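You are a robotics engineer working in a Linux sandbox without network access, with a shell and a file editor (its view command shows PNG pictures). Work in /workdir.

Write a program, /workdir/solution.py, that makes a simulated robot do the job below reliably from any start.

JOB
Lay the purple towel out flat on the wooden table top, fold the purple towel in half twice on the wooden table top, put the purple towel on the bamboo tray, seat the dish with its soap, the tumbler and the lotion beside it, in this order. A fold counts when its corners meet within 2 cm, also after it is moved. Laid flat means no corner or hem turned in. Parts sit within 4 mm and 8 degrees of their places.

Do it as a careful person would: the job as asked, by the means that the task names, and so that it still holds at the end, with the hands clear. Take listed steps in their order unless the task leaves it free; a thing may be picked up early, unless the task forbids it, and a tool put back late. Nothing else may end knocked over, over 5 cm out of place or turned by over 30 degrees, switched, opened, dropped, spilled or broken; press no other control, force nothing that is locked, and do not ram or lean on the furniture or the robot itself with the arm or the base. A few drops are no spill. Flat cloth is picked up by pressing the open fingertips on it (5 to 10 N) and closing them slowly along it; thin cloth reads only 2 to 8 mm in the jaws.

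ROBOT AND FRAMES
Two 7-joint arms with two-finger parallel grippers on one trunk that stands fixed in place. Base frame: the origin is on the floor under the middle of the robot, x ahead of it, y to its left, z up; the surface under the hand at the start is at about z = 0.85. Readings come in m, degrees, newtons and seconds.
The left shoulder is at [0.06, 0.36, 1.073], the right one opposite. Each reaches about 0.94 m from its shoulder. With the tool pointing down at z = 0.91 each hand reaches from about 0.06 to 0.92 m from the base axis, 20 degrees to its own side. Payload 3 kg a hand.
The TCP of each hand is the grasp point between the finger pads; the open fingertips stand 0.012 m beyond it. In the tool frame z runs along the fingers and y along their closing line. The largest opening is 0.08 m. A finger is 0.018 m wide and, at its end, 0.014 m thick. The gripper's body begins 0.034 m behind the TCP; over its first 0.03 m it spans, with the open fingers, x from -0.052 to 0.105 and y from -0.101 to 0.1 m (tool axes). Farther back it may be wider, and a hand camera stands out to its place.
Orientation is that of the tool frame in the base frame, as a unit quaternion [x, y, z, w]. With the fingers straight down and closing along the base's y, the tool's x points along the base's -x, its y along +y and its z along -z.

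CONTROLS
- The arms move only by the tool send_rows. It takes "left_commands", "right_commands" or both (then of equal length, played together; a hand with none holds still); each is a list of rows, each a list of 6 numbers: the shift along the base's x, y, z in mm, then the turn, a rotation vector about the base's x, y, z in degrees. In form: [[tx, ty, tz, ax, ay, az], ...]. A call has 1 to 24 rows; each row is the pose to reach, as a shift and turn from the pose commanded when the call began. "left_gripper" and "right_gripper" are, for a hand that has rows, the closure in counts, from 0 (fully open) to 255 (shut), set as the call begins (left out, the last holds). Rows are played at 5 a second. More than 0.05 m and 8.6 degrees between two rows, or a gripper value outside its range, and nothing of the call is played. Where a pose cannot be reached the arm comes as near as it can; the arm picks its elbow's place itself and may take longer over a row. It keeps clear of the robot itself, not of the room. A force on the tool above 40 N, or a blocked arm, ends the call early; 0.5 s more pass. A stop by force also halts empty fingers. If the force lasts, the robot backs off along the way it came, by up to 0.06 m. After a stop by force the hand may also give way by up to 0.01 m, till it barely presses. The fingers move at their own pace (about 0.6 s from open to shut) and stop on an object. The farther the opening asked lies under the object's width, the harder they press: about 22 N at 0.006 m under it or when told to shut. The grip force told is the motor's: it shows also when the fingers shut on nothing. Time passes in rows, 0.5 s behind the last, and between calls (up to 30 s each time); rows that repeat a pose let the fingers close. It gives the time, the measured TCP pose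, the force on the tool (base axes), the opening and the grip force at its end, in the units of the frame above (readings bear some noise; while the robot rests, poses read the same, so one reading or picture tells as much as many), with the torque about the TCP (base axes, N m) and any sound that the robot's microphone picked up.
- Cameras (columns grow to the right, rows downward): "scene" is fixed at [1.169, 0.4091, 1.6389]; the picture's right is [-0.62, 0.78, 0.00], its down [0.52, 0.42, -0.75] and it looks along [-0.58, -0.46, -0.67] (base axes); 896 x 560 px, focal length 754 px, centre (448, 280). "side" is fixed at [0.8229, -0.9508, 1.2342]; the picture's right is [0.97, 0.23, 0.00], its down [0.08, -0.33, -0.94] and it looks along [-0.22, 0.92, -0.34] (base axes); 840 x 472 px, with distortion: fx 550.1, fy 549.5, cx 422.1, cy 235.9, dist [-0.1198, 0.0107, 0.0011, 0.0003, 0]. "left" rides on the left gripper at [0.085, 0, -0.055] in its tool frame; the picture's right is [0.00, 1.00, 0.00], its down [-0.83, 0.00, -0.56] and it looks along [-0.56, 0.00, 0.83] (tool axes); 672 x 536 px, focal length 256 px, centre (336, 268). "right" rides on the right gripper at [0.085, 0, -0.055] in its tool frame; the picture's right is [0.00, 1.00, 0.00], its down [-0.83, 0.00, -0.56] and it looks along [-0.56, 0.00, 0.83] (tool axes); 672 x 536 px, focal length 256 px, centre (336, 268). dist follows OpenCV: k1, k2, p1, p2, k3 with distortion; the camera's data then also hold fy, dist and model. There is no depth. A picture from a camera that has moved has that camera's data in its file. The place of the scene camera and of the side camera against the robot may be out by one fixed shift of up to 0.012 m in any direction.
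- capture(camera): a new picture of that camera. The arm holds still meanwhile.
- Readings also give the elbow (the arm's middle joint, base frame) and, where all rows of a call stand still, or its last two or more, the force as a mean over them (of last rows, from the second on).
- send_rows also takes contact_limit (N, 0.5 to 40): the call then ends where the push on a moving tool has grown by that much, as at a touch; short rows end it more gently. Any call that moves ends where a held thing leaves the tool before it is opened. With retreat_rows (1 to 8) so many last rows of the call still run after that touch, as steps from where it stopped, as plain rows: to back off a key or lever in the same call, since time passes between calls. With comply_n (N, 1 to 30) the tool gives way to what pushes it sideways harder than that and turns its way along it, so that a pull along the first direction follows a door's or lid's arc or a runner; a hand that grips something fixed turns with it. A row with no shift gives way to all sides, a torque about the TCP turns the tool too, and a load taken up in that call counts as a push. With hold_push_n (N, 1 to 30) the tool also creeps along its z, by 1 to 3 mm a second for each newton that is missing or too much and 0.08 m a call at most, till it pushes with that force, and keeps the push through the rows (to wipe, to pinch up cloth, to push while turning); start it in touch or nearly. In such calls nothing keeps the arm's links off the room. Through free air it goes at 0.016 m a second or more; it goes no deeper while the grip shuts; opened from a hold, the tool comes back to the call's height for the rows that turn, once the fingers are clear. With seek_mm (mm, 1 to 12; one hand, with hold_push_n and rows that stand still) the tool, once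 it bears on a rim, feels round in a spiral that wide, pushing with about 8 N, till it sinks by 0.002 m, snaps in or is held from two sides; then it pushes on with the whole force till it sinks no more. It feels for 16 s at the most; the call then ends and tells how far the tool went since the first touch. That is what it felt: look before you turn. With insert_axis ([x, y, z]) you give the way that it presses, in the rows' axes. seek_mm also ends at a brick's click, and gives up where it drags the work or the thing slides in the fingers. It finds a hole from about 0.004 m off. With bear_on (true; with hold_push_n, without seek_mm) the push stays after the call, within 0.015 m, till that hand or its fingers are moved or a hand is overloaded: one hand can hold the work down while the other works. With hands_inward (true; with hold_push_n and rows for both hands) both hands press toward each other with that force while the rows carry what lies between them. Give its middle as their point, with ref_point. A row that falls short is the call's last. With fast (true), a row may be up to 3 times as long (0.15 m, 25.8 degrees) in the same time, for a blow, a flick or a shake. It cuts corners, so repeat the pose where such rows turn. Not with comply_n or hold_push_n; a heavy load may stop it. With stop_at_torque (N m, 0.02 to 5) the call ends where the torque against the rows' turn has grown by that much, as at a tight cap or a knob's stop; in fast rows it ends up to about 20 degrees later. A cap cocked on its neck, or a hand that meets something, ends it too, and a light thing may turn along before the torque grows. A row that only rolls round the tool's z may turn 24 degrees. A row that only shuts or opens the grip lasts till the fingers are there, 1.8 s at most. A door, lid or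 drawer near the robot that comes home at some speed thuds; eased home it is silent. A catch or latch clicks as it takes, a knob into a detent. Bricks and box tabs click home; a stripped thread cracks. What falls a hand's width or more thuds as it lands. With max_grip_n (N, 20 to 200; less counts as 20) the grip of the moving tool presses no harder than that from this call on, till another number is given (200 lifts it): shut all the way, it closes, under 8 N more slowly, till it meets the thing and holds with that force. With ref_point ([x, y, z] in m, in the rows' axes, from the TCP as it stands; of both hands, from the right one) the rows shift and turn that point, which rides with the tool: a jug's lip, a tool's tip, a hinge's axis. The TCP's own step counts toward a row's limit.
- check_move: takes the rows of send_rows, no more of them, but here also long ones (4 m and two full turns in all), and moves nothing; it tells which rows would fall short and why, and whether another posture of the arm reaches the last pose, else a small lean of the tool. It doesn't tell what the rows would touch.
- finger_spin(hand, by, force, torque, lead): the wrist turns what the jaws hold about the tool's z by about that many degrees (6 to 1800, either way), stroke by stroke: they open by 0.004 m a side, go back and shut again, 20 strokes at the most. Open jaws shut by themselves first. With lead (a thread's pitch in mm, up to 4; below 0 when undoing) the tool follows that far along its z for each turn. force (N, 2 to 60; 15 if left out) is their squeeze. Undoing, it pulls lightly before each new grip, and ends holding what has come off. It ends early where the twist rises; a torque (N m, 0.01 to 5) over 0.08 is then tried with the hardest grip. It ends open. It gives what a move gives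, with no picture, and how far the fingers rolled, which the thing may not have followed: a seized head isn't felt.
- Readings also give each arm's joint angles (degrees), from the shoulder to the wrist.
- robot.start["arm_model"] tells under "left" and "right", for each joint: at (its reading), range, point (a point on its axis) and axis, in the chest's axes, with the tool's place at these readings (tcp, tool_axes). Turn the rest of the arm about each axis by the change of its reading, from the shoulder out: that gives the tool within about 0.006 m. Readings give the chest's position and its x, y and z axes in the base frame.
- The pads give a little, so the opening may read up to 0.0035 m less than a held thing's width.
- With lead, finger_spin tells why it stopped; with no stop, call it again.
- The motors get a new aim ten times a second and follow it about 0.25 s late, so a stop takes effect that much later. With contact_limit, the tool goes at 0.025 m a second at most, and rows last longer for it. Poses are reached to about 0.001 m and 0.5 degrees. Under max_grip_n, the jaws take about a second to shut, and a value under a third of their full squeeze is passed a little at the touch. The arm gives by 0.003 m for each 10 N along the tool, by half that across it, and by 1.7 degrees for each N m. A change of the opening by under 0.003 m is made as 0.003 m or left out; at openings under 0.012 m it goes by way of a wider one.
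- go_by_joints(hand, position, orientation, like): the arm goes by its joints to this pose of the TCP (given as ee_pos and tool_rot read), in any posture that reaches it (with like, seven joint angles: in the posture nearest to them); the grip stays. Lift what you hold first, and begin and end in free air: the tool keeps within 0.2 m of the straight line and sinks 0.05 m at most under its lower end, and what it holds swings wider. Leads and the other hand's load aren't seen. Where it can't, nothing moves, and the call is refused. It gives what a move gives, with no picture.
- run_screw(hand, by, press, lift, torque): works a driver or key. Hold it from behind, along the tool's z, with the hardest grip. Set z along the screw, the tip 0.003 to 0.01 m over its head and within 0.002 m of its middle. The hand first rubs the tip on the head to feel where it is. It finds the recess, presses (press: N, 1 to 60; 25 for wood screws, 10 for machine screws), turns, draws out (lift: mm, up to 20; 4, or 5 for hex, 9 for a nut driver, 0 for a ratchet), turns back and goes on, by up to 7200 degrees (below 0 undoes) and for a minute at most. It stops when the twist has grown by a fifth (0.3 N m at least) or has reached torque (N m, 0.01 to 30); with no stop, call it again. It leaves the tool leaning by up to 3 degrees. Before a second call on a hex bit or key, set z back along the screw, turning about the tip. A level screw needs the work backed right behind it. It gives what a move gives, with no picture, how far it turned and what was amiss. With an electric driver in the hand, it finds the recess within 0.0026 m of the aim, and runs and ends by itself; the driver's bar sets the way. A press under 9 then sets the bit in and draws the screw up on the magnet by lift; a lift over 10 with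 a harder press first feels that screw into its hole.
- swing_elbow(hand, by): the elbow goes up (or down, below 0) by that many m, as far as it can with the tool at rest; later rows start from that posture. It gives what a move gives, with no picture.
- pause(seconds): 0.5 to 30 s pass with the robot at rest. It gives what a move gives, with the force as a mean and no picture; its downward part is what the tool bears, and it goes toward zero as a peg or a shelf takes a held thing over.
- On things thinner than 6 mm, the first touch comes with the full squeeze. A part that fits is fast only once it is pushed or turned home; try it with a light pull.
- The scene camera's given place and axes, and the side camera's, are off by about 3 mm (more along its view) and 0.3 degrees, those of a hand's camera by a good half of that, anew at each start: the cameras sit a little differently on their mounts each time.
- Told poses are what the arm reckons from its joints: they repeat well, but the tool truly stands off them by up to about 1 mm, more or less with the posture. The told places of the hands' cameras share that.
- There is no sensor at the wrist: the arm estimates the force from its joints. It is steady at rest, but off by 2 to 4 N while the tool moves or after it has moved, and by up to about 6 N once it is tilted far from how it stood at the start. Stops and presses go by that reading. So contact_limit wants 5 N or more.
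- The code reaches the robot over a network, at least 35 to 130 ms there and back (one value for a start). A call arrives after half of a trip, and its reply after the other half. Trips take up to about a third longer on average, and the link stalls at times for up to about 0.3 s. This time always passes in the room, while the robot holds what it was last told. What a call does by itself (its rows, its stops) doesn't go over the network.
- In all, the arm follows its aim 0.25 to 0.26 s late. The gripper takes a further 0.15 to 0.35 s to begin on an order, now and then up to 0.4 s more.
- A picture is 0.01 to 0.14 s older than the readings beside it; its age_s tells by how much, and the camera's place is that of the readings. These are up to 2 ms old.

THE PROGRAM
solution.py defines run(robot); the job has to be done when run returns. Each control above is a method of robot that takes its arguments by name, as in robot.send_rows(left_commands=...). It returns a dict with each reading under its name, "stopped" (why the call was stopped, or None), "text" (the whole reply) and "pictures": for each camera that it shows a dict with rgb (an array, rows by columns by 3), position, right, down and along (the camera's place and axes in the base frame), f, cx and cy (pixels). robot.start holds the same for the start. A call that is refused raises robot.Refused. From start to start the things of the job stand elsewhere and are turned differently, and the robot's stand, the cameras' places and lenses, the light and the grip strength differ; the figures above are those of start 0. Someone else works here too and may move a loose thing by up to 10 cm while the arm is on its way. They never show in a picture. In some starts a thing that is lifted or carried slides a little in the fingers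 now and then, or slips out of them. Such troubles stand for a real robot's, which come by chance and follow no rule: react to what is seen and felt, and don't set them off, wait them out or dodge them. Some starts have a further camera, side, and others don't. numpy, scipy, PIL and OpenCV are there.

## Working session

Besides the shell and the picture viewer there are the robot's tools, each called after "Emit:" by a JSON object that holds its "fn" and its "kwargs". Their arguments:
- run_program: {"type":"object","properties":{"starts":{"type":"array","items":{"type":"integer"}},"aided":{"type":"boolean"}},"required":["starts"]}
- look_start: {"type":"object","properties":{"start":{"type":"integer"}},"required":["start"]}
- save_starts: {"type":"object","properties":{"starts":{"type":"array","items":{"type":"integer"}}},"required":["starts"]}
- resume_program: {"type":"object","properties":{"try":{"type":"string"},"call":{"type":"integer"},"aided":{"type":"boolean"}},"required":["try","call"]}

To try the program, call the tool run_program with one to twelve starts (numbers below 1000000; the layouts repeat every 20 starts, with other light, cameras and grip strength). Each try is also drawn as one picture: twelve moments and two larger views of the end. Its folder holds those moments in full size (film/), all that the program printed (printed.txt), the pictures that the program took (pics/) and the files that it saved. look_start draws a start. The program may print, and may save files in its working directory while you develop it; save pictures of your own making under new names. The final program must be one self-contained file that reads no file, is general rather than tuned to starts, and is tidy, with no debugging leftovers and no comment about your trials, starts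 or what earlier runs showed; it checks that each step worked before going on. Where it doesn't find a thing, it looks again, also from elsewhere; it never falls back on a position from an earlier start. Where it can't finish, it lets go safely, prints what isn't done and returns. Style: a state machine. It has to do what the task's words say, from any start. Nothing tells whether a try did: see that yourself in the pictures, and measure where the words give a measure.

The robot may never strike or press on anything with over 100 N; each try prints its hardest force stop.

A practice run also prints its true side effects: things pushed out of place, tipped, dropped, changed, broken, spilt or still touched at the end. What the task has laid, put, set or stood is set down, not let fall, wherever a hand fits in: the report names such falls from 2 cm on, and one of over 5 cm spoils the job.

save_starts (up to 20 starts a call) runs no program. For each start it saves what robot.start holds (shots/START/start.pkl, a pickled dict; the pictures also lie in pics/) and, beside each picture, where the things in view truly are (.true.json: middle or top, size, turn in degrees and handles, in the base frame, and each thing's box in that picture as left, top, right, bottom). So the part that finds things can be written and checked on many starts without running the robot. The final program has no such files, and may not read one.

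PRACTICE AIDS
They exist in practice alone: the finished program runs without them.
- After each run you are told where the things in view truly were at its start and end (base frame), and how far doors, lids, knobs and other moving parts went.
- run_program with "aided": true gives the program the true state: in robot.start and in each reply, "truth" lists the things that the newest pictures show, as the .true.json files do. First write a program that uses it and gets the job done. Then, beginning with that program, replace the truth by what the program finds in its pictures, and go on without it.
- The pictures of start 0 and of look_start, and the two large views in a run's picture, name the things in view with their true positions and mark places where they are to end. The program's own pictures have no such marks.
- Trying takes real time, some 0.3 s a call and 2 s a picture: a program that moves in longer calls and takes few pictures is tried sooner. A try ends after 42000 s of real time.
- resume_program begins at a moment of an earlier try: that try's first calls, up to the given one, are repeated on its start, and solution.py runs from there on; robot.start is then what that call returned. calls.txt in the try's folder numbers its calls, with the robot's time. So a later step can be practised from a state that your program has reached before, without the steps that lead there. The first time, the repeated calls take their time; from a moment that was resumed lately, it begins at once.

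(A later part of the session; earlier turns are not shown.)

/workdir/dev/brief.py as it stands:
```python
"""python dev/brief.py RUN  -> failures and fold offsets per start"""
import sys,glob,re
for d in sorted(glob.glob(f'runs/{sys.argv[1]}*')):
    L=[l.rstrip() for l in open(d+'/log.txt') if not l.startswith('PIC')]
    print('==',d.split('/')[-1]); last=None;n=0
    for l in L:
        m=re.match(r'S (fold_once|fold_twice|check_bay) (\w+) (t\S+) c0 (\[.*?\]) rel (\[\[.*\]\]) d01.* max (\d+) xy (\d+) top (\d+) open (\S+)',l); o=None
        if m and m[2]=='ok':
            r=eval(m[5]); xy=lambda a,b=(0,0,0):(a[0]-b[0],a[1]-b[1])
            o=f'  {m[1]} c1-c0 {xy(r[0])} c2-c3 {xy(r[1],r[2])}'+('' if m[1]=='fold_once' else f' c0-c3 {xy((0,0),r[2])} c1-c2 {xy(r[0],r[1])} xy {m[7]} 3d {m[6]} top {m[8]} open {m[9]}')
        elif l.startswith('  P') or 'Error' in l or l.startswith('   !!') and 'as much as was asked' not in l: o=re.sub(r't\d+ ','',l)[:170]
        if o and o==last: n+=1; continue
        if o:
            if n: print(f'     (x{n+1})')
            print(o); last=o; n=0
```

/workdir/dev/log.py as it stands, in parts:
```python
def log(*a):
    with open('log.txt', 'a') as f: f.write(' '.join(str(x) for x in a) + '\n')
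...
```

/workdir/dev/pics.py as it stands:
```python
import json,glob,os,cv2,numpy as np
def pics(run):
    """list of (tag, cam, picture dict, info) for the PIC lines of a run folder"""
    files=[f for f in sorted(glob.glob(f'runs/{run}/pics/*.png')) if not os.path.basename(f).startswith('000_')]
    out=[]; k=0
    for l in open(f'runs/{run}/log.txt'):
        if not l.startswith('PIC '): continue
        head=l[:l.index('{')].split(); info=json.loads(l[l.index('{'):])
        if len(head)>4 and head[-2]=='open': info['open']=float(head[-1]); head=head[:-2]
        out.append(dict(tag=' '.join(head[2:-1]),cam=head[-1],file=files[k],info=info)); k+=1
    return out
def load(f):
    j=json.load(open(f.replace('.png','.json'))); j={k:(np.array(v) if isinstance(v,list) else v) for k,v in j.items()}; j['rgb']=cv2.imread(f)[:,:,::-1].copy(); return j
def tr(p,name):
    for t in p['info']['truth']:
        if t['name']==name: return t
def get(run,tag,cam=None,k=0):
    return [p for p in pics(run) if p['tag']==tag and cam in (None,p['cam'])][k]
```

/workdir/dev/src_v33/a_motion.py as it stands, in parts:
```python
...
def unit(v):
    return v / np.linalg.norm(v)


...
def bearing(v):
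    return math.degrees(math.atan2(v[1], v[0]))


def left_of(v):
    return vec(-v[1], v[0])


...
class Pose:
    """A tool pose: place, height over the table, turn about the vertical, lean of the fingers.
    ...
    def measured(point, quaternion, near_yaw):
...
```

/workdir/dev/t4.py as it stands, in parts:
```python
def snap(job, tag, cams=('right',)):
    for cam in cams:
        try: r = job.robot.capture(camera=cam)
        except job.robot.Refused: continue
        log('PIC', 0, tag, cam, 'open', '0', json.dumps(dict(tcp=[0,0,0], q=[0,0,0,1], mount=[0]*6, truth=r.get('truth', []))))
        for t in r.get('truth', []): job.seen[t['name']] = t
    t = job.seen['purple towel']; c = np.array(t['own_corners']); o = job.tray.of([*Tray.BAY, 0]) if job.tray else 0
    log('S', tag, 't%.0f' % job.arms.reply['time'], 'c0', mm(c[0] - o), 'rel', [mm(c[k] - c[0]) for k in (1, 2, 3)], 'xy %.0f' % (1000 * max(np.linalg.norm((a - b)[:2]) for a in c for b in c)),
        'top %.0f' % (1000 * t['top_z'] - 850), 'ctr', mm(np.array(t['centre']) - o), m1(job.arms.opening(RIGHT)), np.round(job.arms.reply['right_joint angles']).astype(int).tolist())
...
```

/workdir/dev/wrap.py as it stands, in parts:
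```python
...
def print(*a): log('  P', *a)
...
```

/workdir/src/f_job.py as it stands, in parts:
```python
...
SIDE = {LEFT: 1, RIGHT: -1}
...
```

```bash
cd /workdir; python dev/brief.py 036 | cut -c1-200
```

```text
== 036_start140
  fold_once c1-c0 (-3, -6) c2-c3 (5, -4)
  fold_twice c1-c0 (-3, 3) c2-c3 (-5, -8) c0-c3 (-2, -8) c1-c2 (0, 3) xy 9 3d 16 top 36 open 0.27
  check_bay c1-c0 (-1, 10) c2-c3 (-11, 8) c0-c3 (-15, 6) c1-c2 (-5, 8) xy 23 3d 25 top 39 open 0.28
  P Done.
== 036_start141
  fold_once c1-c0 (-6, -11) c2-c3 (0, -1)
  fold_twice c1-c0 (-7, 5) c2-c3 (-2, 0) c0-c3 (5, -3) c1-c2 (0, 2) xy 9 3d 18 top 35 open 0.28
  check_bay c1-c0 (2, 13) c2-c3 (-5, 4) c0-c3 (-8, -2) c1-c2 (-1, 7) xy 13 3d 18 top 38 open 0.27
  P take_item: the tumbler is no longer there
  P Done.
== 036_start142
  fold_once c1-c0 (-5, -6) c2-c3 (-2, 0)
  fold_twice c1-c0 (-9, 3) c2-c3 (-1, 2) c0-c3 (8, 2) c1-c2 (0, 3) xy 9 3d 17 top 35 open 0.26
  check_bay c1-c0 (1, 13) c2-c3 (-6, 5) c0-c3 (3, -9) c1-c2 (10, -1) xy 17 3d 19 top 38 open 0.28
  P the dish does not sit right
  P take_item: the hand met something over the dish
  P take_item: the jaws did not close on the dish
  P find_item: the dish is not to be seen
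  P take_item: the dish is no longer there
  P find_item: the dish is not to be seen
  P Not done: seat the dish, seat the soap, seat the tumbler, seat the lotion
== 036_start143
  fold_once c1-c0 (-4, -8) c2-c3 (3, -1)
  fold_twice c1-c0 (-7, 4) c2-c3 (-1, -4) c0-c3 (1, -7) c1-c2 (-5, 1) xy 8 3d 18 top 34 open 0.28
  check_bay c1-c0 (1, 12) c2-c3 (-11, 5) c0-c3 (-12, 2) c1-c2 (0, 9) xy 18 3d 22 top 40 open 0.27
  P Done.
== 036_start144
  fold_once c1-c0 (-5, -9) c2-c3 (1, -1)
  fold_twice c1-c0 (-7, 3) c2-c3 (-1, -2) c0-c3 (6, -2) c1-c2 (0, 3) xy 8 3d 17 top 35 open 0.27
  check_bay c1-c0 (1, 13) c2-c3 (-6, 4) c0-c3 (-5, -3) c1-c2 (2, 6) xy 13 3d 18 top 39 open 0.28
  P Done.
== 036_start146
  fold_once c1-c0 (0, -8) c2-c3 (-1, -3)
  fold_twice c1-c0 (-11, -3) c2-c3 (-2, 1) c0-c3 (9, 2) c1-c2 (0, -2) xy 11 3d 20 top 37 open 0.26
  check_bay c1-c0 (0, 14) c2-c3 (-5, 4) c0-c3 (-3, -4) c1-c2 (2, 6) xy 14 3d 18 top 39 open 0.28
  P Done.
== 036_start150
  fold_once c1-c0 (1, -7) c2-c3 (-2, 3)
  fold_twice c1-c0 (-8, -2) c2-c3 (3, 1) c0-c3 (0, 0) c1-c2 (-11, -3) xy 11 3d 20 top 35 open 0.27
  check_bay c1-c0 (-6, 16) c2-c3 (-7, 3) c0-c3 (1, 0) c1-c2 (2, 13) xy 17 3d 20 top 42 open 0.28
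  P Done.
== 036_start152
  P check_flat: the towel did not open
     (x3)
  P bring_towel: the towel is not wholly in view
     (x2)
  P Not done: lay the towel flat, fold it once, fold it twice, put it on the tray, seat the dish, seat the soap, seat the tumbler, seat the lotion
== 036_start153
  fold_once c1-c0 (-2, -8) c2-c3 (4, -4)
   !!  ['left hand out of reach, approached as far as the arm can: row 1 (row 1: joint 4, 6 at its end (1 is at the shoulder); short by 0.005 m and 0.0 degrees)']
  P fold_twice: a pose was out of reach
  fold_twice c1-c0 (-10, -2) c2-c3 (-6, -6) c0-c3 (8, 3) c1-c2 (4, 7) xy 17 3d 22 top 38 open 0.27
  check_bay c1-c0 (-1, 13) c2-c3 (-8, 7) c0-c3 (-5, -4) c1-c2 (2, 2) xy 13 3d 21 top 41 open 0.27
  P Done.
== 036_start155
  fold_once c1-c0 (-5, -9) c2-c3 (0, -3)
  fold_twice c1-c0 (-6, 5) c2-c3 (-4, 0) c0-c3 (6, -1) c1-c2 (4, 4) xy 10 3d 19 top 34 open 0.27
  check_bay c1-c0 (1, 12) c2-c3 (-6, 5) c0-c3 (-5, -4) c1-c2 (2, 3) xy 12 3d 17 top 39 open 0.27
  P Done.
== 036_start157
  fold_once c1-c0 (-4, -8) c2-c3 (-4, 6)
  fold_twice c1-c0 (-7, 3) c2-c3 (5, 3) c0-c3 (7, 1) c1-c2 (-5, 1) xy 8 3d 17 top 33 open 0.26
  check_bay c1-c0 (-2, 14) c2-c3 (-6, 1) c0-c3 (0, -6) c1-c2 (4, 7) xy 14 3d 19 top 40 open 0.28
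  P Done.
== 036_start158
  fold_once c1-c0 (-2, -8) c2-c3 (4, -4)
  fold_twice c1-c0 (-7, 0) c2-c3 (-5, -6) c0-c3 (0, -3) c1-c2 (-2, 3) xy 8 3d 16 top 34 open 0.27
  check_bay c1-c0 (-1, 11) c2-c3 (-12, 8) c0-c3 (-7, 4) c1-c2 (4, 7) xy 17 3d 22 top 41 open 0.29
  P Done.
```

View /workdir/runs/036_start142/film.png

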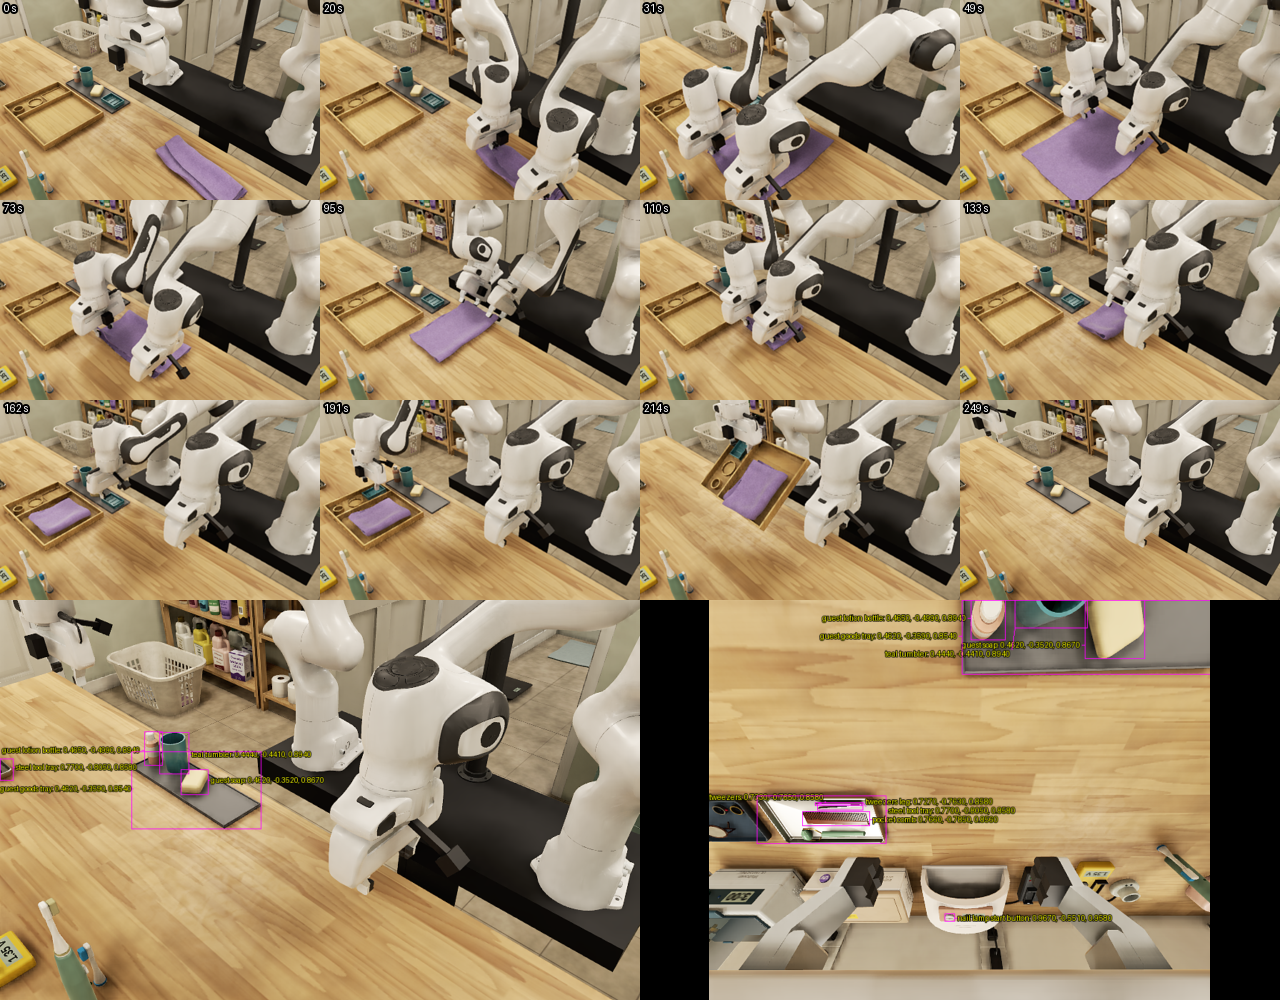

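```bash
cd /workdir && grep -v '^PIC' runs/036_start142/log.txt | tail -32 | cut -c1-260; echo; grep -v '^PIC' runs/036_start152/log.txt | cut -c1-250 | head -24
```

```text
   scoop [5.6, 5.4] hem [[69, 79], [24, 20]] c0 [-18, -153, 6] rel [[-5, 5, -6], [291, 6, 1], [292, 4, 7]] d01 9 d32 6 max 297 xy 297 top 23 open 0.52 sides [300, 170, 305, 177] J [[76, 9, -22, 146, -109, 29, 67], [67, -4, -28, 162, -132, 30, 75]]
S fold_twice ok t91-114 c0 [207, -156, 15] rel [[-9, 3, 6], [-9, 0, -11], [-8, -2, -5]] d01 11 d32 6 max 17 xy 9 top 35 open 0.26 sides [148, 183, 137, 181] J [58, 6, -21, 124, 3, 50, -54] [133, 15, -108, 137, 19, 50, -79]
S draw_packet ok t114-128 c0 [-17, -132, 14] rel [[3, 11, 7], [1, 8, -11], [-1, 7, -5]] d01 13 d32 6 max 18 xy 11 top 33 open 0.26 sides [192, 137, 183, 161] J [46, -6, -29, 132, -3, 53, -71] [150, 24, -112, 139, 29, 54, -27]
   scoop [79.9, 11.0] hem [[185, 185], [22, 18]] c0 [-17, -132, 14] rel [[3, 11, 7], [1, 8, -11], [-1, 7, -5]] d01 13 d32 6 max 18 xy 11 top 33 open 0.26 sides [192, 137, 183, 161] J [[46, -6, -29, 132, -3, 53, -71], [136, 42, -64, 163, 32, -15, -40]]
S carry_towel ok t128-151 c0 [406, -387, 216] rel [[18, 9, 9], [-19, 21, -14], [-13, 16, -9]] d01 22 d32 9 max 45 xy 39 top 225 open 0.13 sides [192, 137, 183, 161] J [46, -6, -29, 132, -3, 53, -71] [73, -14, -72, 143, -34, 25, -62]
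S check_bay ok t151-154 c0 [206, -392, 20] rel [[1, 13, 8], [-9, 14, -8], [-3, 9, -6]] d01 15 d32 8 max 19 xy 17 top 38 open 0.28 sides [166, 161, 189, 158] J [46, -6, -29, 132, -3, 53, -71] [126, -26, -115, 109, -26, 62, -69]
S find_item ok t154-158 dish [-205.0, 123.0, 14.0] y1 | soap [-203.0, 19.0, 17.0] y-54 | tumbler [-218.0, -71.0, 44.0] y179 | lotion [-200.0, -129.0, 44.0] y-89 J [46, -6, -29, 132, -3, 53, -71] [110, 31, -124, 136, 28, 66, -31]
   grasp dish h 0.02 p 0 -89>0
S take_item ok t158-166 dish [-205.0, 123.0, 14.0] y1 | soap [-203.0, 19.0, 17.0] y-54 | tumbler [-218.0, -71.0, 44.0] y179 | lotion [-200.0, -129.0, 44.0] y-89 J [46, -6, -29, 132, -3, 53, -71] [109, 55, -87, 147, 71, 60, 57]
   held dish met 0.67 off [1.5, 0.5, -0.6] tilt 0.6
   !! t173 stopped in row 4 (right hand): the force on the tool changed by as much as was asked; the  []
S put_item ok t166-175 dish [-68.0, -109.0, 32.0] y90 | soap [-203.0, 19.0, 17.0] y-54 | tumbler [-218.0, -71.0, 44.0] y179 | lotion [-200.0, -129.0, 44.0] y-89 J [46, -6, -29, 132, -3, 53, -71] [62, 30, -79, 123, 37, 56, -38]
  P the dish does not sit right
S check_seat ok t175-177 dish [-70.0, -108.0, 18.0] y90 | soap [-203.0, 19.0, 17.0] y-54 | tumbler [-218.0, -71.0, 44.0] y179 | lotion [-200.0, -129.0, 44.0] y-89 J [46, -6, -29, 132, -3, 53, -71] [54, 35, -73, 113, 38, 62, -37]
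   grasp dish h 0.02 p 0 -0>-0
   !! t181 stopped in row 1 (right hand): the force on the tool changed by as much as was asked; the  []
S take_item FAIL t177-181 dish [-70.0, -108.0, 18.0] y90 | soap [-203.0, 19.0, 17.0] y-54 | tumbler [-218.0, -71.0, 44.0] y179 | lotion [-200.0, -129.0, 44.0] y-89 J [46, -6, -29, 132, -3, 53, -71] [51, 37, -65, 124, 46, 49, -42]
  P take_item: the hand met something over the dish
S find_item ok t187-189 dish [-69.0, -108.0, 18.0] y90 | soap [-203.0, 19.0, 17.0] y-54 | tumbler [-218.0, -71.0, 44.0] y179 | lotion [-200.0, -129.0, 44.0] y-89 J [46, -7, -28, 132, -4, 54, -70] [8, -17, -16, 137, -5, 60, -5]
   grasp dish h 0.02 p 10 1>0
S take_item FAIL t189-196 dish [-69.0, -108.0, 18.0] y90 | soap [-203.0, 19.0, 17.0] y-54 | tumbler [-218.0, -71.0, 44.0] y179 | lotion [-200.0, -129.0, 44.0] y-89 J [46, -6, -28, 132, -4, 54, -70] [4, 17, -15, 133, 18, 22, -27]
  P take_item: the jaws did not close on the dish
S find_item FAIL t210-218 dish [-53.0, -108.0, 250.0] y90 | soap [-181.0, 71.0, 17.0] y-54 | tumbler [-196.0, -19.0, 44.0] y179 | lotion [-178.0, -77.0, 44.0] y-89 J [45, -7, -28, 132, -4, 54, -70] [4, 1, -22, 111, 1, 68, -18]
  P find_item: the dish is not to be seen
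S find_item ok t221-225 dish [-53.0, -108.0, 270.0] y90 | soap [-81.0, -230.0, 17.0] y-54 | tumbler [-96.0, -320.0, 44.0] y179 | lotion [-78.0, -378.0, 44.0] y-89 J [45, -7, -27, 132, -4, 54, -70] [18, -18, 0, 129, 0, 69, 17]
   grasp dish h 0.02 p 20 107>0
S take_item FAIL t225-230 dish [-356.0, -157.0, -841.0] y-167 | soap [-81.0, -231.0, 17.0] y-54 | tumbler [-99.0, -320.0, 44.0] y-176 | lotion [-78.0, -378.0, 44.0] y-89 J [45, -7, -27, 132, -4, 54, -70] [28, -2, -50, 143, 17, 54, -141]
  P take_item: the dish is no longer there
S find_item FAIL t233-244 dish [-356.0, -157.0, -841.0] y-167 | soap [-81.0, -231.0, 17.0] y-54 | tumbler [-99.0, -320.0, 44.0] y-176 | lotion [-78.0, -378.0, 44.0] y-89 J [44, -7, -27, 132, -4, 54, -70] [0, 1, -18, 112, 0, 67, -18]
  P find_item: the dish is not to be seen
  P Not done: seat the dish, seat the soap, seat the tumbler, seat the lotion
cpu 18

start None
S survey ok t0-9 c0 [155, 301, 3] rel [[7, -3, 18], [59, 275, 25], [-14, 292, 0]] d01 20 d32 79 max 296 xy 296 top 34 open 0.31 sides [109, 284, 106, 285] J [2, -21, 4, 126, 1, 75, 5] [5, 32, 11, 80, -7, 68, -73]
S bring_towel ok t9-23 c0 [144, 94, 3] rel [[8, -3, 18], [3, 280, 24], [-72, 284, 0]] d01 20 d32 79 max 298 xy 298 top 33 open 0.31 sides [100, 280, 103, 290] J [11, 17, 1, 103, 0, 60, 12] [15, 22, 17, 96, -7, 64, -56]
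   pinch 0.03 [7.7, 4.2]
   pinch_top_layer [4.8, 4.2]
S spread_towel ok t23-54 c0 [144, 94, 3] rel [[8, -3, 18], [3, 280, 24], [-72, 284, 0]] d01 20 d32 79 max 298 xy 298 top 33 open 0.31 sides [100, 280, 103, 290] J [0, 51, 7, 63, -7, 58, -83] [22, 60, 10, 59, -20, 16, -50]
S check_flat ok t54-56 c0 [66, 135, 3] rel [[340, -95, 1], [311, 190, 10], [145, 211, 0]] d01 353 d32 168 max 365 xy 364 top 33 open 0.75 sides [349, 282, 197, 261] J [-1, 20, 10, 98, -4, 62, -80] [27, 50, 16, 50, -12, 77, -51]
   draw_to [-176, -75]
S smooth_towel ok t56-65 c0 [66, 135, 3] rel [[340, -95, 1], [311, 190, 10], [145, 211, 0]] d01 353 d32 168 max 365 xy 364 top 33 open 0.75 sides [349, 282, 197, 261] J [-14, 11, 14, 131, 9, 39, -97] [28, 43, 20, 82, -10, 51, -42]
S check_flat FAIL t65-68 c0 [0, 119, 3] rel [[352, -5, 2], [213, 259, 9], [45, 227, 0]] d01 352 d32 171 max 385 xy 385 top 31 open 0.73 sides [347, 295, 197, 236] J [-5, 20, 14, 97, -6, 64, -79] [27, 50, 16, 51, -12, 76, -50]
  P check_flat: the towel did not open
S size_up ok t71-73 c0 [0, 119, 3] rel [[352, -5, 2], [213, 259, 9], [45, 227, 0]] d01 352 d32 171 max 385 xy 385 top 31 open 0.73 sides [351, 293, 197, 235] J [-8, 15, 13, 104, -4, 61, -84] [30, 50, 16, 52, -13, 70, -46]
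S bring_towel ok t73-92 c0 [-7, 104, 3] rel [[315, 70, 2], [201, 248, 14], [49, 245, 0]] d01 323 d32 153 max 323 xy 323 top 35 open 0.61 sides [276, 206, 169, 245] J [4, 9, 9, 114, -2, 57, 13] [14, 22, 17, 96, -7, 63, -56]
   pinch 0.03 [8.0, 4.5]
   pinch_top_layer [3.2, 4.5]
S spread_towel ok t92-142 c0 [-7, 104, 3] rel [[315, 70, 2], [201, 248, 14], [49, 245, 0]] d01 323 d32 153 max 323 xy 323 top 35 open 0.61 sides [276, 206, 169, 245] J [-3, 52, 13, 63, -13, 58, -80] [22, 62, 12, 55, -20, 19, -51]
S check_flat FAIL t142-144 c0 [300, 62, 7] rel [[-48, 76, -4], [29, 289, -4], [-193, 84, -4]] d01 90 d32 302 max 302 xy 302 top 47 open 0.45 sides [142, 283, 298, 182] J [-8, 20, 18, 98, -6, 63, -78] [27, 50, 16, 51, -13, 77, -50]
  P check_flat: the towel did not open
S size_up ok t146-147 c0 [300, 62, 7] rel [[-48, 76, -4], [29, 289, -4], [-193, 84, -4]] d01 90 d32 302 max 302 xy 302 top 47 open 0.45 sides [143, 282, 298, 182] J [-6, 17, 18, 102, -6, 62, -76] [25, 44, 17, 60, -12, 78, -51]
S bring_towel ok t147-169 c0 [245, 70, 9] rel [[-141, 97, -6], [-86, 320, -6], [-268, 85, -31]] d01 171 d32 298 max 331 xy 331 top 45 open 0.47 sides [249, 282, 34, 272] J [7, 7, 5, 118, 0, 56, 13] [14, 22, 18, 96, -7, 63, -57]
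   pinch 0.03 [0.0, 0.0]
   pinch 0.032 [0.0, 4.2]
   pinch 0.034 [2.6]
   pinch 0.036000000000000004 [3.2]
```

View /workdir/runs/036_start152/film.png

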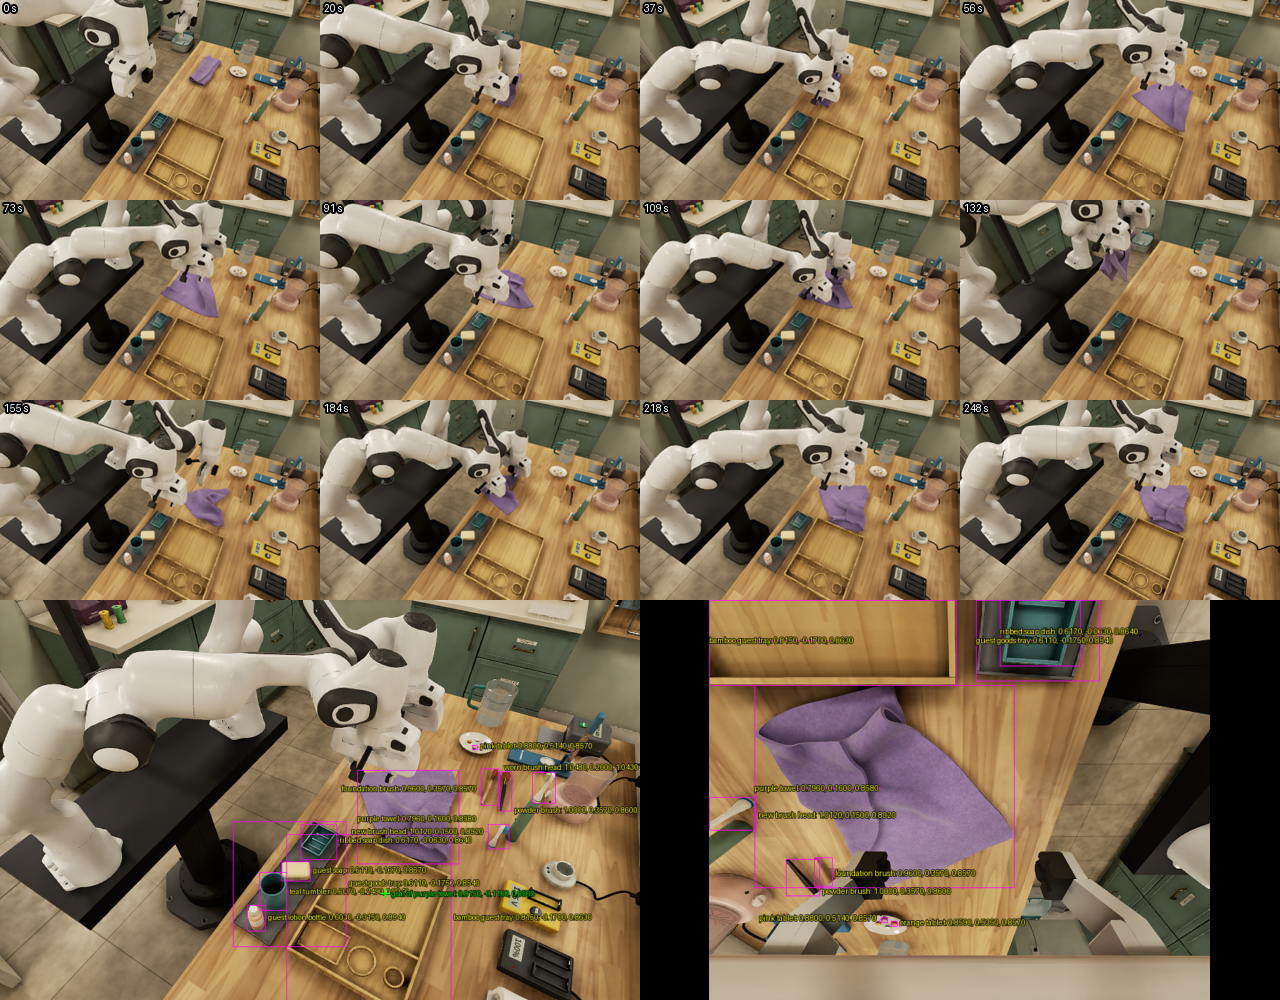

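```bash
cd /workdir && cat > dev/pinchstat.py <<'E'
import sys,re; sys.path.insert(0,'dev')
from vt import *
rows=[]
for d in sorted(glob.glob('runs/0*')):
    r=os.path.basename(d)
    if int(r[:3])<int(sys.argv[1]) or not os.path.exists(d+'/log.txt'): continue
    L=open(d+'/log.txt').read().split('\n')
    P={}
    for l in L:
        if l.startswith('PIC') and ' spread_towel ' in l[:40]:
            h=l.split()[3]
            if h not in P: P[h]=json.loads(l[l.index('{'):])
    m=[l for l in L if l.startswith('   pinch 0.0')]
    if len(P)<2 or not m: continue
    o=eval(m[0][m[0].index('['):])
    T={t['name']:t for h in P for t in P[h]['truth']}
    if 'purple towel' not in T: continue
    c=np.array(T['purple towel']['own_corners'])[:,:2]; al=unit(c[2]-c[1]); ah=-left_of(al)
    out=[]
    for h,k,s in (('left',2,-1),('right',1,1)):
        dd=np.array(P[h]['tcp'][:2])-c[k]; yaw=Pose.measured(P[h]['tcp'],P[h]['q'],-90*SIDE[h]).yaw+90*SIDE[h]
        out+= [-dd@ah*1000, s*dd@al*1000, yaw-bearing(ah), o[h=='right']]
    rows.append((r,*out, 1000*c[2][0]))
for r in sorted(rows,key=lambda r:r[4]): print('%-14s L back %.0f in %.0f yaw %4.1f -> %.1f | R back %.0f in %.0f yaw %4.1f -> %.1f  x %.0f'%r)
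E
python dev/pinchstat.py 25
```

```text
026_start112   L back 24 in 22 yaw -1.0 -> 0.0 | R back 23 in 26 yaw -0.6 -> 4.1  x 668
035_start137   L back 132 in 12 yaw  2.5 -> 0.0 | R back 118 in 37 yaw  2.5 -> 3.3  x 650
025_start12    L back 24 in 17 yaw -0.8 -> 1.0 | R back 21 in 20 yaw -0.7 -> 3.5  x 667
033_start137   L back 22 in 20 yaw -1.1 -> 1.7 | R back 21 in 21 yaw -1.0 -> 5.0  x 668
026_start103   L back 31 in 18 yaw -0.6 -> 3.6 | R back 28 in 23 yaw -0.7 -> 4.1  x 568
033_start134   L back 25 in 17 yaw -0.7 -> 3.8 | R back 24 in 23 yaw -1.0 -> 4.2  x 614
026_start106   L back 26 in 20 yaw -0.8 -> 4.0 | R back 23 in 21 yaw -1.1 -> 5.0  x 514
026_start118   L back 29 in 20 yaw -1.0 -> 4.0 | R back 25 in 25 yaw -0.8 -> 4.0  x 518
033_start122   L back 25 in 20 yaw -1.2 -> 4.0 | R back 23 in 25 yaw -0.5 -> 4.7  x 570
033_start127   L back 26 in 17 yaw -0.9 -> 4.0 | R back 22 in 25 yaw -0.5 -> 3.2  x 569
036_start155   L back 25 in 20 yaw -1.3 -> 4.0 | R back 23 in 25 yaw -0.9 -> 4.0  x 569
033_start120   L back 28 in 24 yaw -0.4 -> 4.1 | R back 23 in 25 yaw -0.5 -> 4.1  x 665
033_start125   L back 28 in 20 yaw -0.3 -> 4.1 | R back 23 in 20 yaw -0.3 -> 4.1  x 621
036_start157   L back 25 in 18 yaw -1.1 -> 4.1 | R back 24 in 27 yaw -1.0 -> 4.4  x 670
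025_start6     L back 28 in 23 yaw -0.7 -> 4.2 | R back 23 in 23 yaw -1.0 -> 3.9  x 518
026_start100   L back 27 in 20 yaw -0.6 -> 4.2 | R back 22 in 19 yaw -0.4 -> 3.8  x 666
026_start101   L back 28 in 21 yaw -0.8 -> 4.2 | R back 24 in 24 yaw -0.4 -> 4.0  x 540
026_start117   L back 28 in 18 yaw  0.1 -> 4.2 | R back 21 in 22 yaw  0.1 -> 4.4  x 669
029_start6     L back 26 in 22 yaw -1.0 -> 4.2 | R back 23 in 22 yaw -0.6 -> 4.2  x 518
033_start123   L back 29 in 21 yaw -0.6 -> 4.2 | R back 24 in 19 yaw -0.2 -> 4.2  x 570
033_start130   L back 26 in 23 yaw -0.2 -> 4.2 | R back 21 in 27 yaw -0.5 -> 3.4  x 568
033_start132   L back 27 in 20 yaw -0.5 -> 4.2 | R back 24 in 24 yaw -0.5 -> 3.9  x 668
036_start143   L back 29 in 21 yaw -0.0 -> 4.2 | R back 23 in 21 yaw -0.1 -> 3.8  x 566
026_start105   L back 27 in 21 yaw -1.0 -> 4.3 | R back 24 in 22 yaw -0.7 -> 4.1  x 622
026_start107   L back 27 in 19 yaw -0.5 -> 4.3 | R back 21 in 24 yaw -0.2 -> 6.0  x 568
033_start121   L back 27 in 20 yaw -0.6 -> 4.3 | R back 22 in 21 yaw -0.4 -> 4.9  x 540
036_start141   L back 27 in 22 yaw -0.6 -> 4.3 | R back 24 in 25 yaw -0.6 -> 4.3  x 540
036_start146   L back 26 in 17 yaw -0.7 -> 4.3 | R back 24 in 23 yaw -1.1 -> 4.3  x 519
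036_start153   L back 31 in 23 yaw -0.7 -> 4.3 | R back 25 in 26 yaw -0.7 -> 4.0  x 599
036_start158   L back 28 in 23 yaw -0.7 -> 4.3 | R back 24 in 26 yaw -0.6 -> 3.8  x 519
025_start0     L back 26 in 19 yaw  0.2 -> 4.4 | R back 20 in 26 yaw  0.0 -> 0.8  x 666
029_start1     L back 27 in 25 yaw -0.3 -> 4.4 | R back 23 in 20 yaw -0.1 -> 4.4  x 540
029_start18    L back 27 in 18 yaw -0.3 -> 4.4 | R back 23 in 22 yaw -0.5 -> 3.7  x 519
033_start138   L back 25 in 20 yaw -1.5 -> 4.4 | R back 24 in 23 yaw -1.0 -> 3.7  x 517
036_start150   L back 27 in 21 yaw -1.3 -> 4.4 | R back 25 in 23 yaw -0.5 -> 4.4  x 569
036_start142   L back 25 in 23 yaw -0.8 -> 4.5 | R back 22 in 27 yaw -0.5 -> 4.3  x 569
025_start10    L back 24 in 20 yaw -0.6 -> 4.6 | R back 19 in 21 yaw -0.5 -> 0.0  x 565
025_start13    L back 29 in 21 yaw -1.2 -> 4.6 | R back 27 in 25 yaw -0.8 -> 4.6  x 599
026_start104   L back 24 in 15 yaw -1.0 -> 4.6 | R back 20 in 26 yaw -0.4 -> 3.2  x 635
029_start12    L back 26 in 18 yaw -0.9 -> 4.6 | R back 23 in 21 yaw -0.9 -> 4.6  x 668
029_start13    L back 29 in 19 yaw -0.8 -> 4.6 | R back 26 in 25 yaw -1.0 -> 4.3  x 599
029_start14    L back 29 in 21 yaw -1.6 -> 4.6 | R back 26 in 21 yaw -1.3 -> 4.3  x 614
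029_start3     L back 27 in 24 yaw -0.3 -> 6.7 | R back 23 in 22 yaw -0.7 -> 4.4  x 564
036_start140   L back 26 in 25 yaw -0.5 -> 6.7 | R back 21 in 23 yaw -0.0 -> 3.5  x 663
033_start126   L back 31 in 23 yaw -0.6 -> 7.4 | R back 28 in 24 yaw -0.3 -> 4.3  x 521
026_start113   L back 27 in 21 yaw -0.9 -> 7.7 | R back 25 in 23 yaw -0.7 -> 4.1  x 599
036_start152   L back 28 in 22 yaw -0.4 -> 7.7 | R back 25 in 24 yaw -0.6 -> 4.2  x 671
026_start102   L back 27 in 23 yaw -0.9 -> 8.2 | R back 23 in 22 yaw -0.8 -> 4.3  x 569
036_start144   L back 28 in 23 yaw -0.5 -> 8.2 | R back 23 in 25 yaw -0.0 -> 4.6  x 620
```

```bash
cd /workdir && wc -l src/*.py && cat dev/mk.sh && cat src/a_motion.py
```

```text
  199 src/a_motion.py
  106 src/b_view.py
  349 src/c_models.py
  141 src/d_towel.py
  114 src/e_plan.py
  719 src/f_job.py
 1628 total
mk () 
{ 
    ( echo "import json";
    echo "STARTS = $1";
    shift;
    cat src/a_motion.py dev/log.py dev/idmap.py "$@" ) > solution.py;
    python -c "import ast;ast.parse(open('solution.py').read())"
}
full () { ( echo "import json"; cat src/*.py dev/log.py dev/idmap.py dev/wrap.py "$@" ) > solution.py; python -c "import ast;ast.parse(open('solution.py').read())"; }
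lg () { for d in runs/$1_*; do echo "== $d"; grep -v '^PIC' $d/log.txt | cut -c1-${2:-220}; done; }
lg () { for d in runs/$1*; do echo "== $d"; egrep '^(S |  P|   [a-z!]|[A-Za-z]*Error)' $d/log.txt | sed 's/call <[^>]*> //' | cut -c1-${2:-220}; done; }
ex () { P="$1"; shift; full "$@"; echo "$P" | tr ';' '\n' >> solution.py; python -c "import ast;ast.parse(open('solution.py').read())"; }
import itertools
import math
from collections import Counter
from dataclasses import dataclass, replace

import cv2
import numpy as np
from scipy import ndimage
from scipy.spatial.transform import Rotation

TABLE_Z = 0.85
LEFT, RIGHT = "left", "right"
BOTH = (LEFT, RIGHT)
SHOULDER = {LEFT: np.array([0.06, 0.36, 1.073]), RIGHT: np.array([0.06, -0.36, 1.073])}
ARM_LENGTH, WRIST_OFFSET, HAND_LENGTH = 0.704, 0.088, 0.207
EASY_POSTURE = [0, 0, 0, 120, 0, 70, 0]
FULL_OPENING = 0.08
FINGERTIP = 0.012


class StepFailed(Exception):
    """A step did not give the result that the next one needs."""


def vec(*values):
    return np.array(values, float)


def unit(v):
    return v / np.linalg.norm(v)


def heading(degrees):
    return vec(math.cos(math.radians(degrees)), math.sin(math.radians(degrees)))


def bearing(v):
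    return math.degrees(math.atan2(v[1], v[0]))


def left_of(v):
    return vec(-v[1], v[0])


def wrap(degrees, period=360.0, around=0.0):
    return (degrees - around + period / 2) % period - period / 2 + around


# ---------------------------------------------------------------- motion

FINGERS_DOWN = Rotation.from_quat([0, 1, 0, 0])


@dataclass(frozen=True)
class Pose:
    """A tool pose: place, height over the table, turn about the vertical, lean of the fingers.

    At yaw 0 the jaws close along y and the camera is on the robot's side.
    The lean is a horizontal vector, in degrees, toward which the fingers point.
    """
    xy: np.ndarray
    height: float
    yaw: float = 0.0
    lean: np.ndarray = (0.0, 0.0)

    @property
    def point(self):
        return vec(*self.xy, TABLE_Z + self.height)

    @property
    def rotation(self):
        tip = Rotation.from_rotvec([self.lean[1], -self.lean[0], 0], degrees=True)
        return tip * Rotation.from_euler("z", self.yaw, degrees=True) * FINGERS_DOWN

    @staticmethod
    def measured(point, quaternion, near_yaw):
        rotation = Rotation.from_quat(quaternion)
        fingers = rotation.apply([0, 0, 1])
        spread = math.hypot(fingers[0], fingers[1])
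        lean = fingers[:2] / max(spread, 1e-9) * math.degrees(math.atan2(spread, -fingers[2]))
        upright = Rotation.from_rotvec([-lean[1], lean[0], 0], degrees=True) * rotation
        yaw = wrap(bearing(upright.apply([-1, 0, 0])), around=near_yaw)
        return Pose(vec(*point[:2]), point[2] - TABLE_Z, yaw, lean)

    def at(self, height):
        return replace(self, height=height)

    def moved(self, by=(0.0, 0.0), up=0.0):
        return replace(self, xy=self.xy + np.asarray(by), height=self.height + up)

    def toward(self, other, share):
        def mix(a, b):
            return np.asarray(a) + (np.asarray(b) - np.asarray(a)) * share
        return Pose(mix(self.xy, other.xy), float(mix(self.height, other.height)),
                    float(mix(self.yaw, other.yaw)), mix(self.lean, other.lean))

    def rows_to(self, other, step):
        turn = abs(other.yaw - self.yaw) + np.linalg.norm(np.subtract(other.lean, self.lean))
        return max(1, math.ceil(np.linalg.norm(other.point - self.point) / step), math.ceil(turn / 8.0))


def stretch(hand, xy):
    return float(np.linalg.norm(xy - SHOULDER[hand][:2]))


def farthest_x(hand, y):
    """How far ahead the hand can press on the table with its fingers nearly upright."""
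    return SHOULDER[hand][0] + math.sqrt(0.82 ** 2 - (y - SHOULDER[hand][1]) ** 2)


def spare_reach(hand, pose):
    """How much farther from the shoulder the wrist could be."""
    fingers = pose.rotation.apply([0, 0, 1])
    flange = pose.point - HAND_LENGTH * fingers - SHOULDER[hand]
    along = flange @ fingers
    return ARM_LENGTH - math.hypot(along, np.linalg.norm(flange - along * fingers) - WRIST_OFFSET)


def within_reach(hand, pose):
    """The pose, leaning outward as far as it must to be reached."""
    outward = unit(pose.xy - SHOULDER[hand][:2])
    while spare_reach(hand, pose) < 0 and np.dot(pose.lean, outward) < 45:
        pose = replace(pose, lean=pose.lean + outward)
    return pose


def reachable(poses):
    return {hand: within_reach(hand, pose) for hand, pose in poses.items()}


def at_height(poses, height):
    return reachable({hand: pose.at(height) for hand, pose in poses.items()})


class Arms:
    """Moves both hands through absolute poses and keeps the latest readings."""

    def __init__(self, robot):
        self.robot = robot
        self.pose = {hand: Pose(vec(0, 0), 0) for hand in BOTH}
        self.note(robot.start)

    def note(self, reply):
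        self.reply = reply
        for hand in BOTH:
            self.pose[hand] = Pose.measured(
                reply[hand + "_ee_pos"], reply[hand + "_tool_rot"], self.pose[hand].yaw)

    def opening(self, hand):
        return self.reply[hand + "_opening"]

    def send(self, rows, jaws=None, **options):
        """One call; True if all of it was played."""
        for hand, poses in rows.items():
            now = self.pose[hand]
            options[hand + "_commands"] = [
                [*((pose.point - now.point) * 1000).tolist(),
                 *(pose.rotation * now.rotation.inv()).as_rotvec(degrees=True).tolist()]
                for pose in poses]
            if jaws is not None:
                options[hand + "_gripper"] = round(255 * (1 - min(jaws, FULL_OPENING) / FULL_OPENING))
        self.note(self.robot.send_rows(**options))
        return not self.reply["stopped"] and "out of reach" not in self.reply["text"]

    def try_move(self, *stations, step=0.045, dwell=0, **options):
        """Goes through the stations, each a dict of hand and pose; False if cut short."""
        rows = {hand: [self.pose[hand]] for hand in stations[0]}
        for station in stations:
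            count = max(rows[hand][-1].rows_to(pose, step) for hand, pose in station.items())
            for hand, pose in station.items():
                start = rows[hand][-1]
                rows[hand] += [start.toward(pose, (k + 1) / count) for k in range(count)]
        rows = {hand: poses[1:] + poses[-1:] * dwell for hand, poses in rows.items()}
        total = len(next(iter(rows.values())))
        size = math.ceil(total / math.ceil(total / 24))
        for first in range(0, total, size):
            if not self.send({hand: poses[first:first + size] for hand, poses in rows.items()}, **options):
                return False
            options.pop("jaws", None)
        return True

    def move(self, *stations, **options):
        if not self.try_move(*stations, **options):
            raise StepFailed(self.reply["stopped"] or "a pose was out of reach")

    def stay(self, hands, rows=1, **options):
        return self.send({hand: [self.pose[hand]] * rows for hand in hands}, **options)

    def raised(self, hands, up, by=(0.0, 0.0)):
        return reachable({hand: self.pose[hand].moved(by, up) for hand in hands})

    def is_twisted(self, hand):
        return np.abs(np.subtract(self.reply[hand + "_joint angles"], EASY_POSTURE))[[1, 2, 4]].max() > 80

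    def untwist(self, hand, pose):
        """Goes to the pose by the joints, into an easy posture."""
        self.pose[hand] = pose
        self.note(self.robot.go_by_joints(hand=hand, position=pose.point.tolist(),
                                          orientation=pose.rotation.as_quat().tolist(), like=EASY_POSTURE))
```

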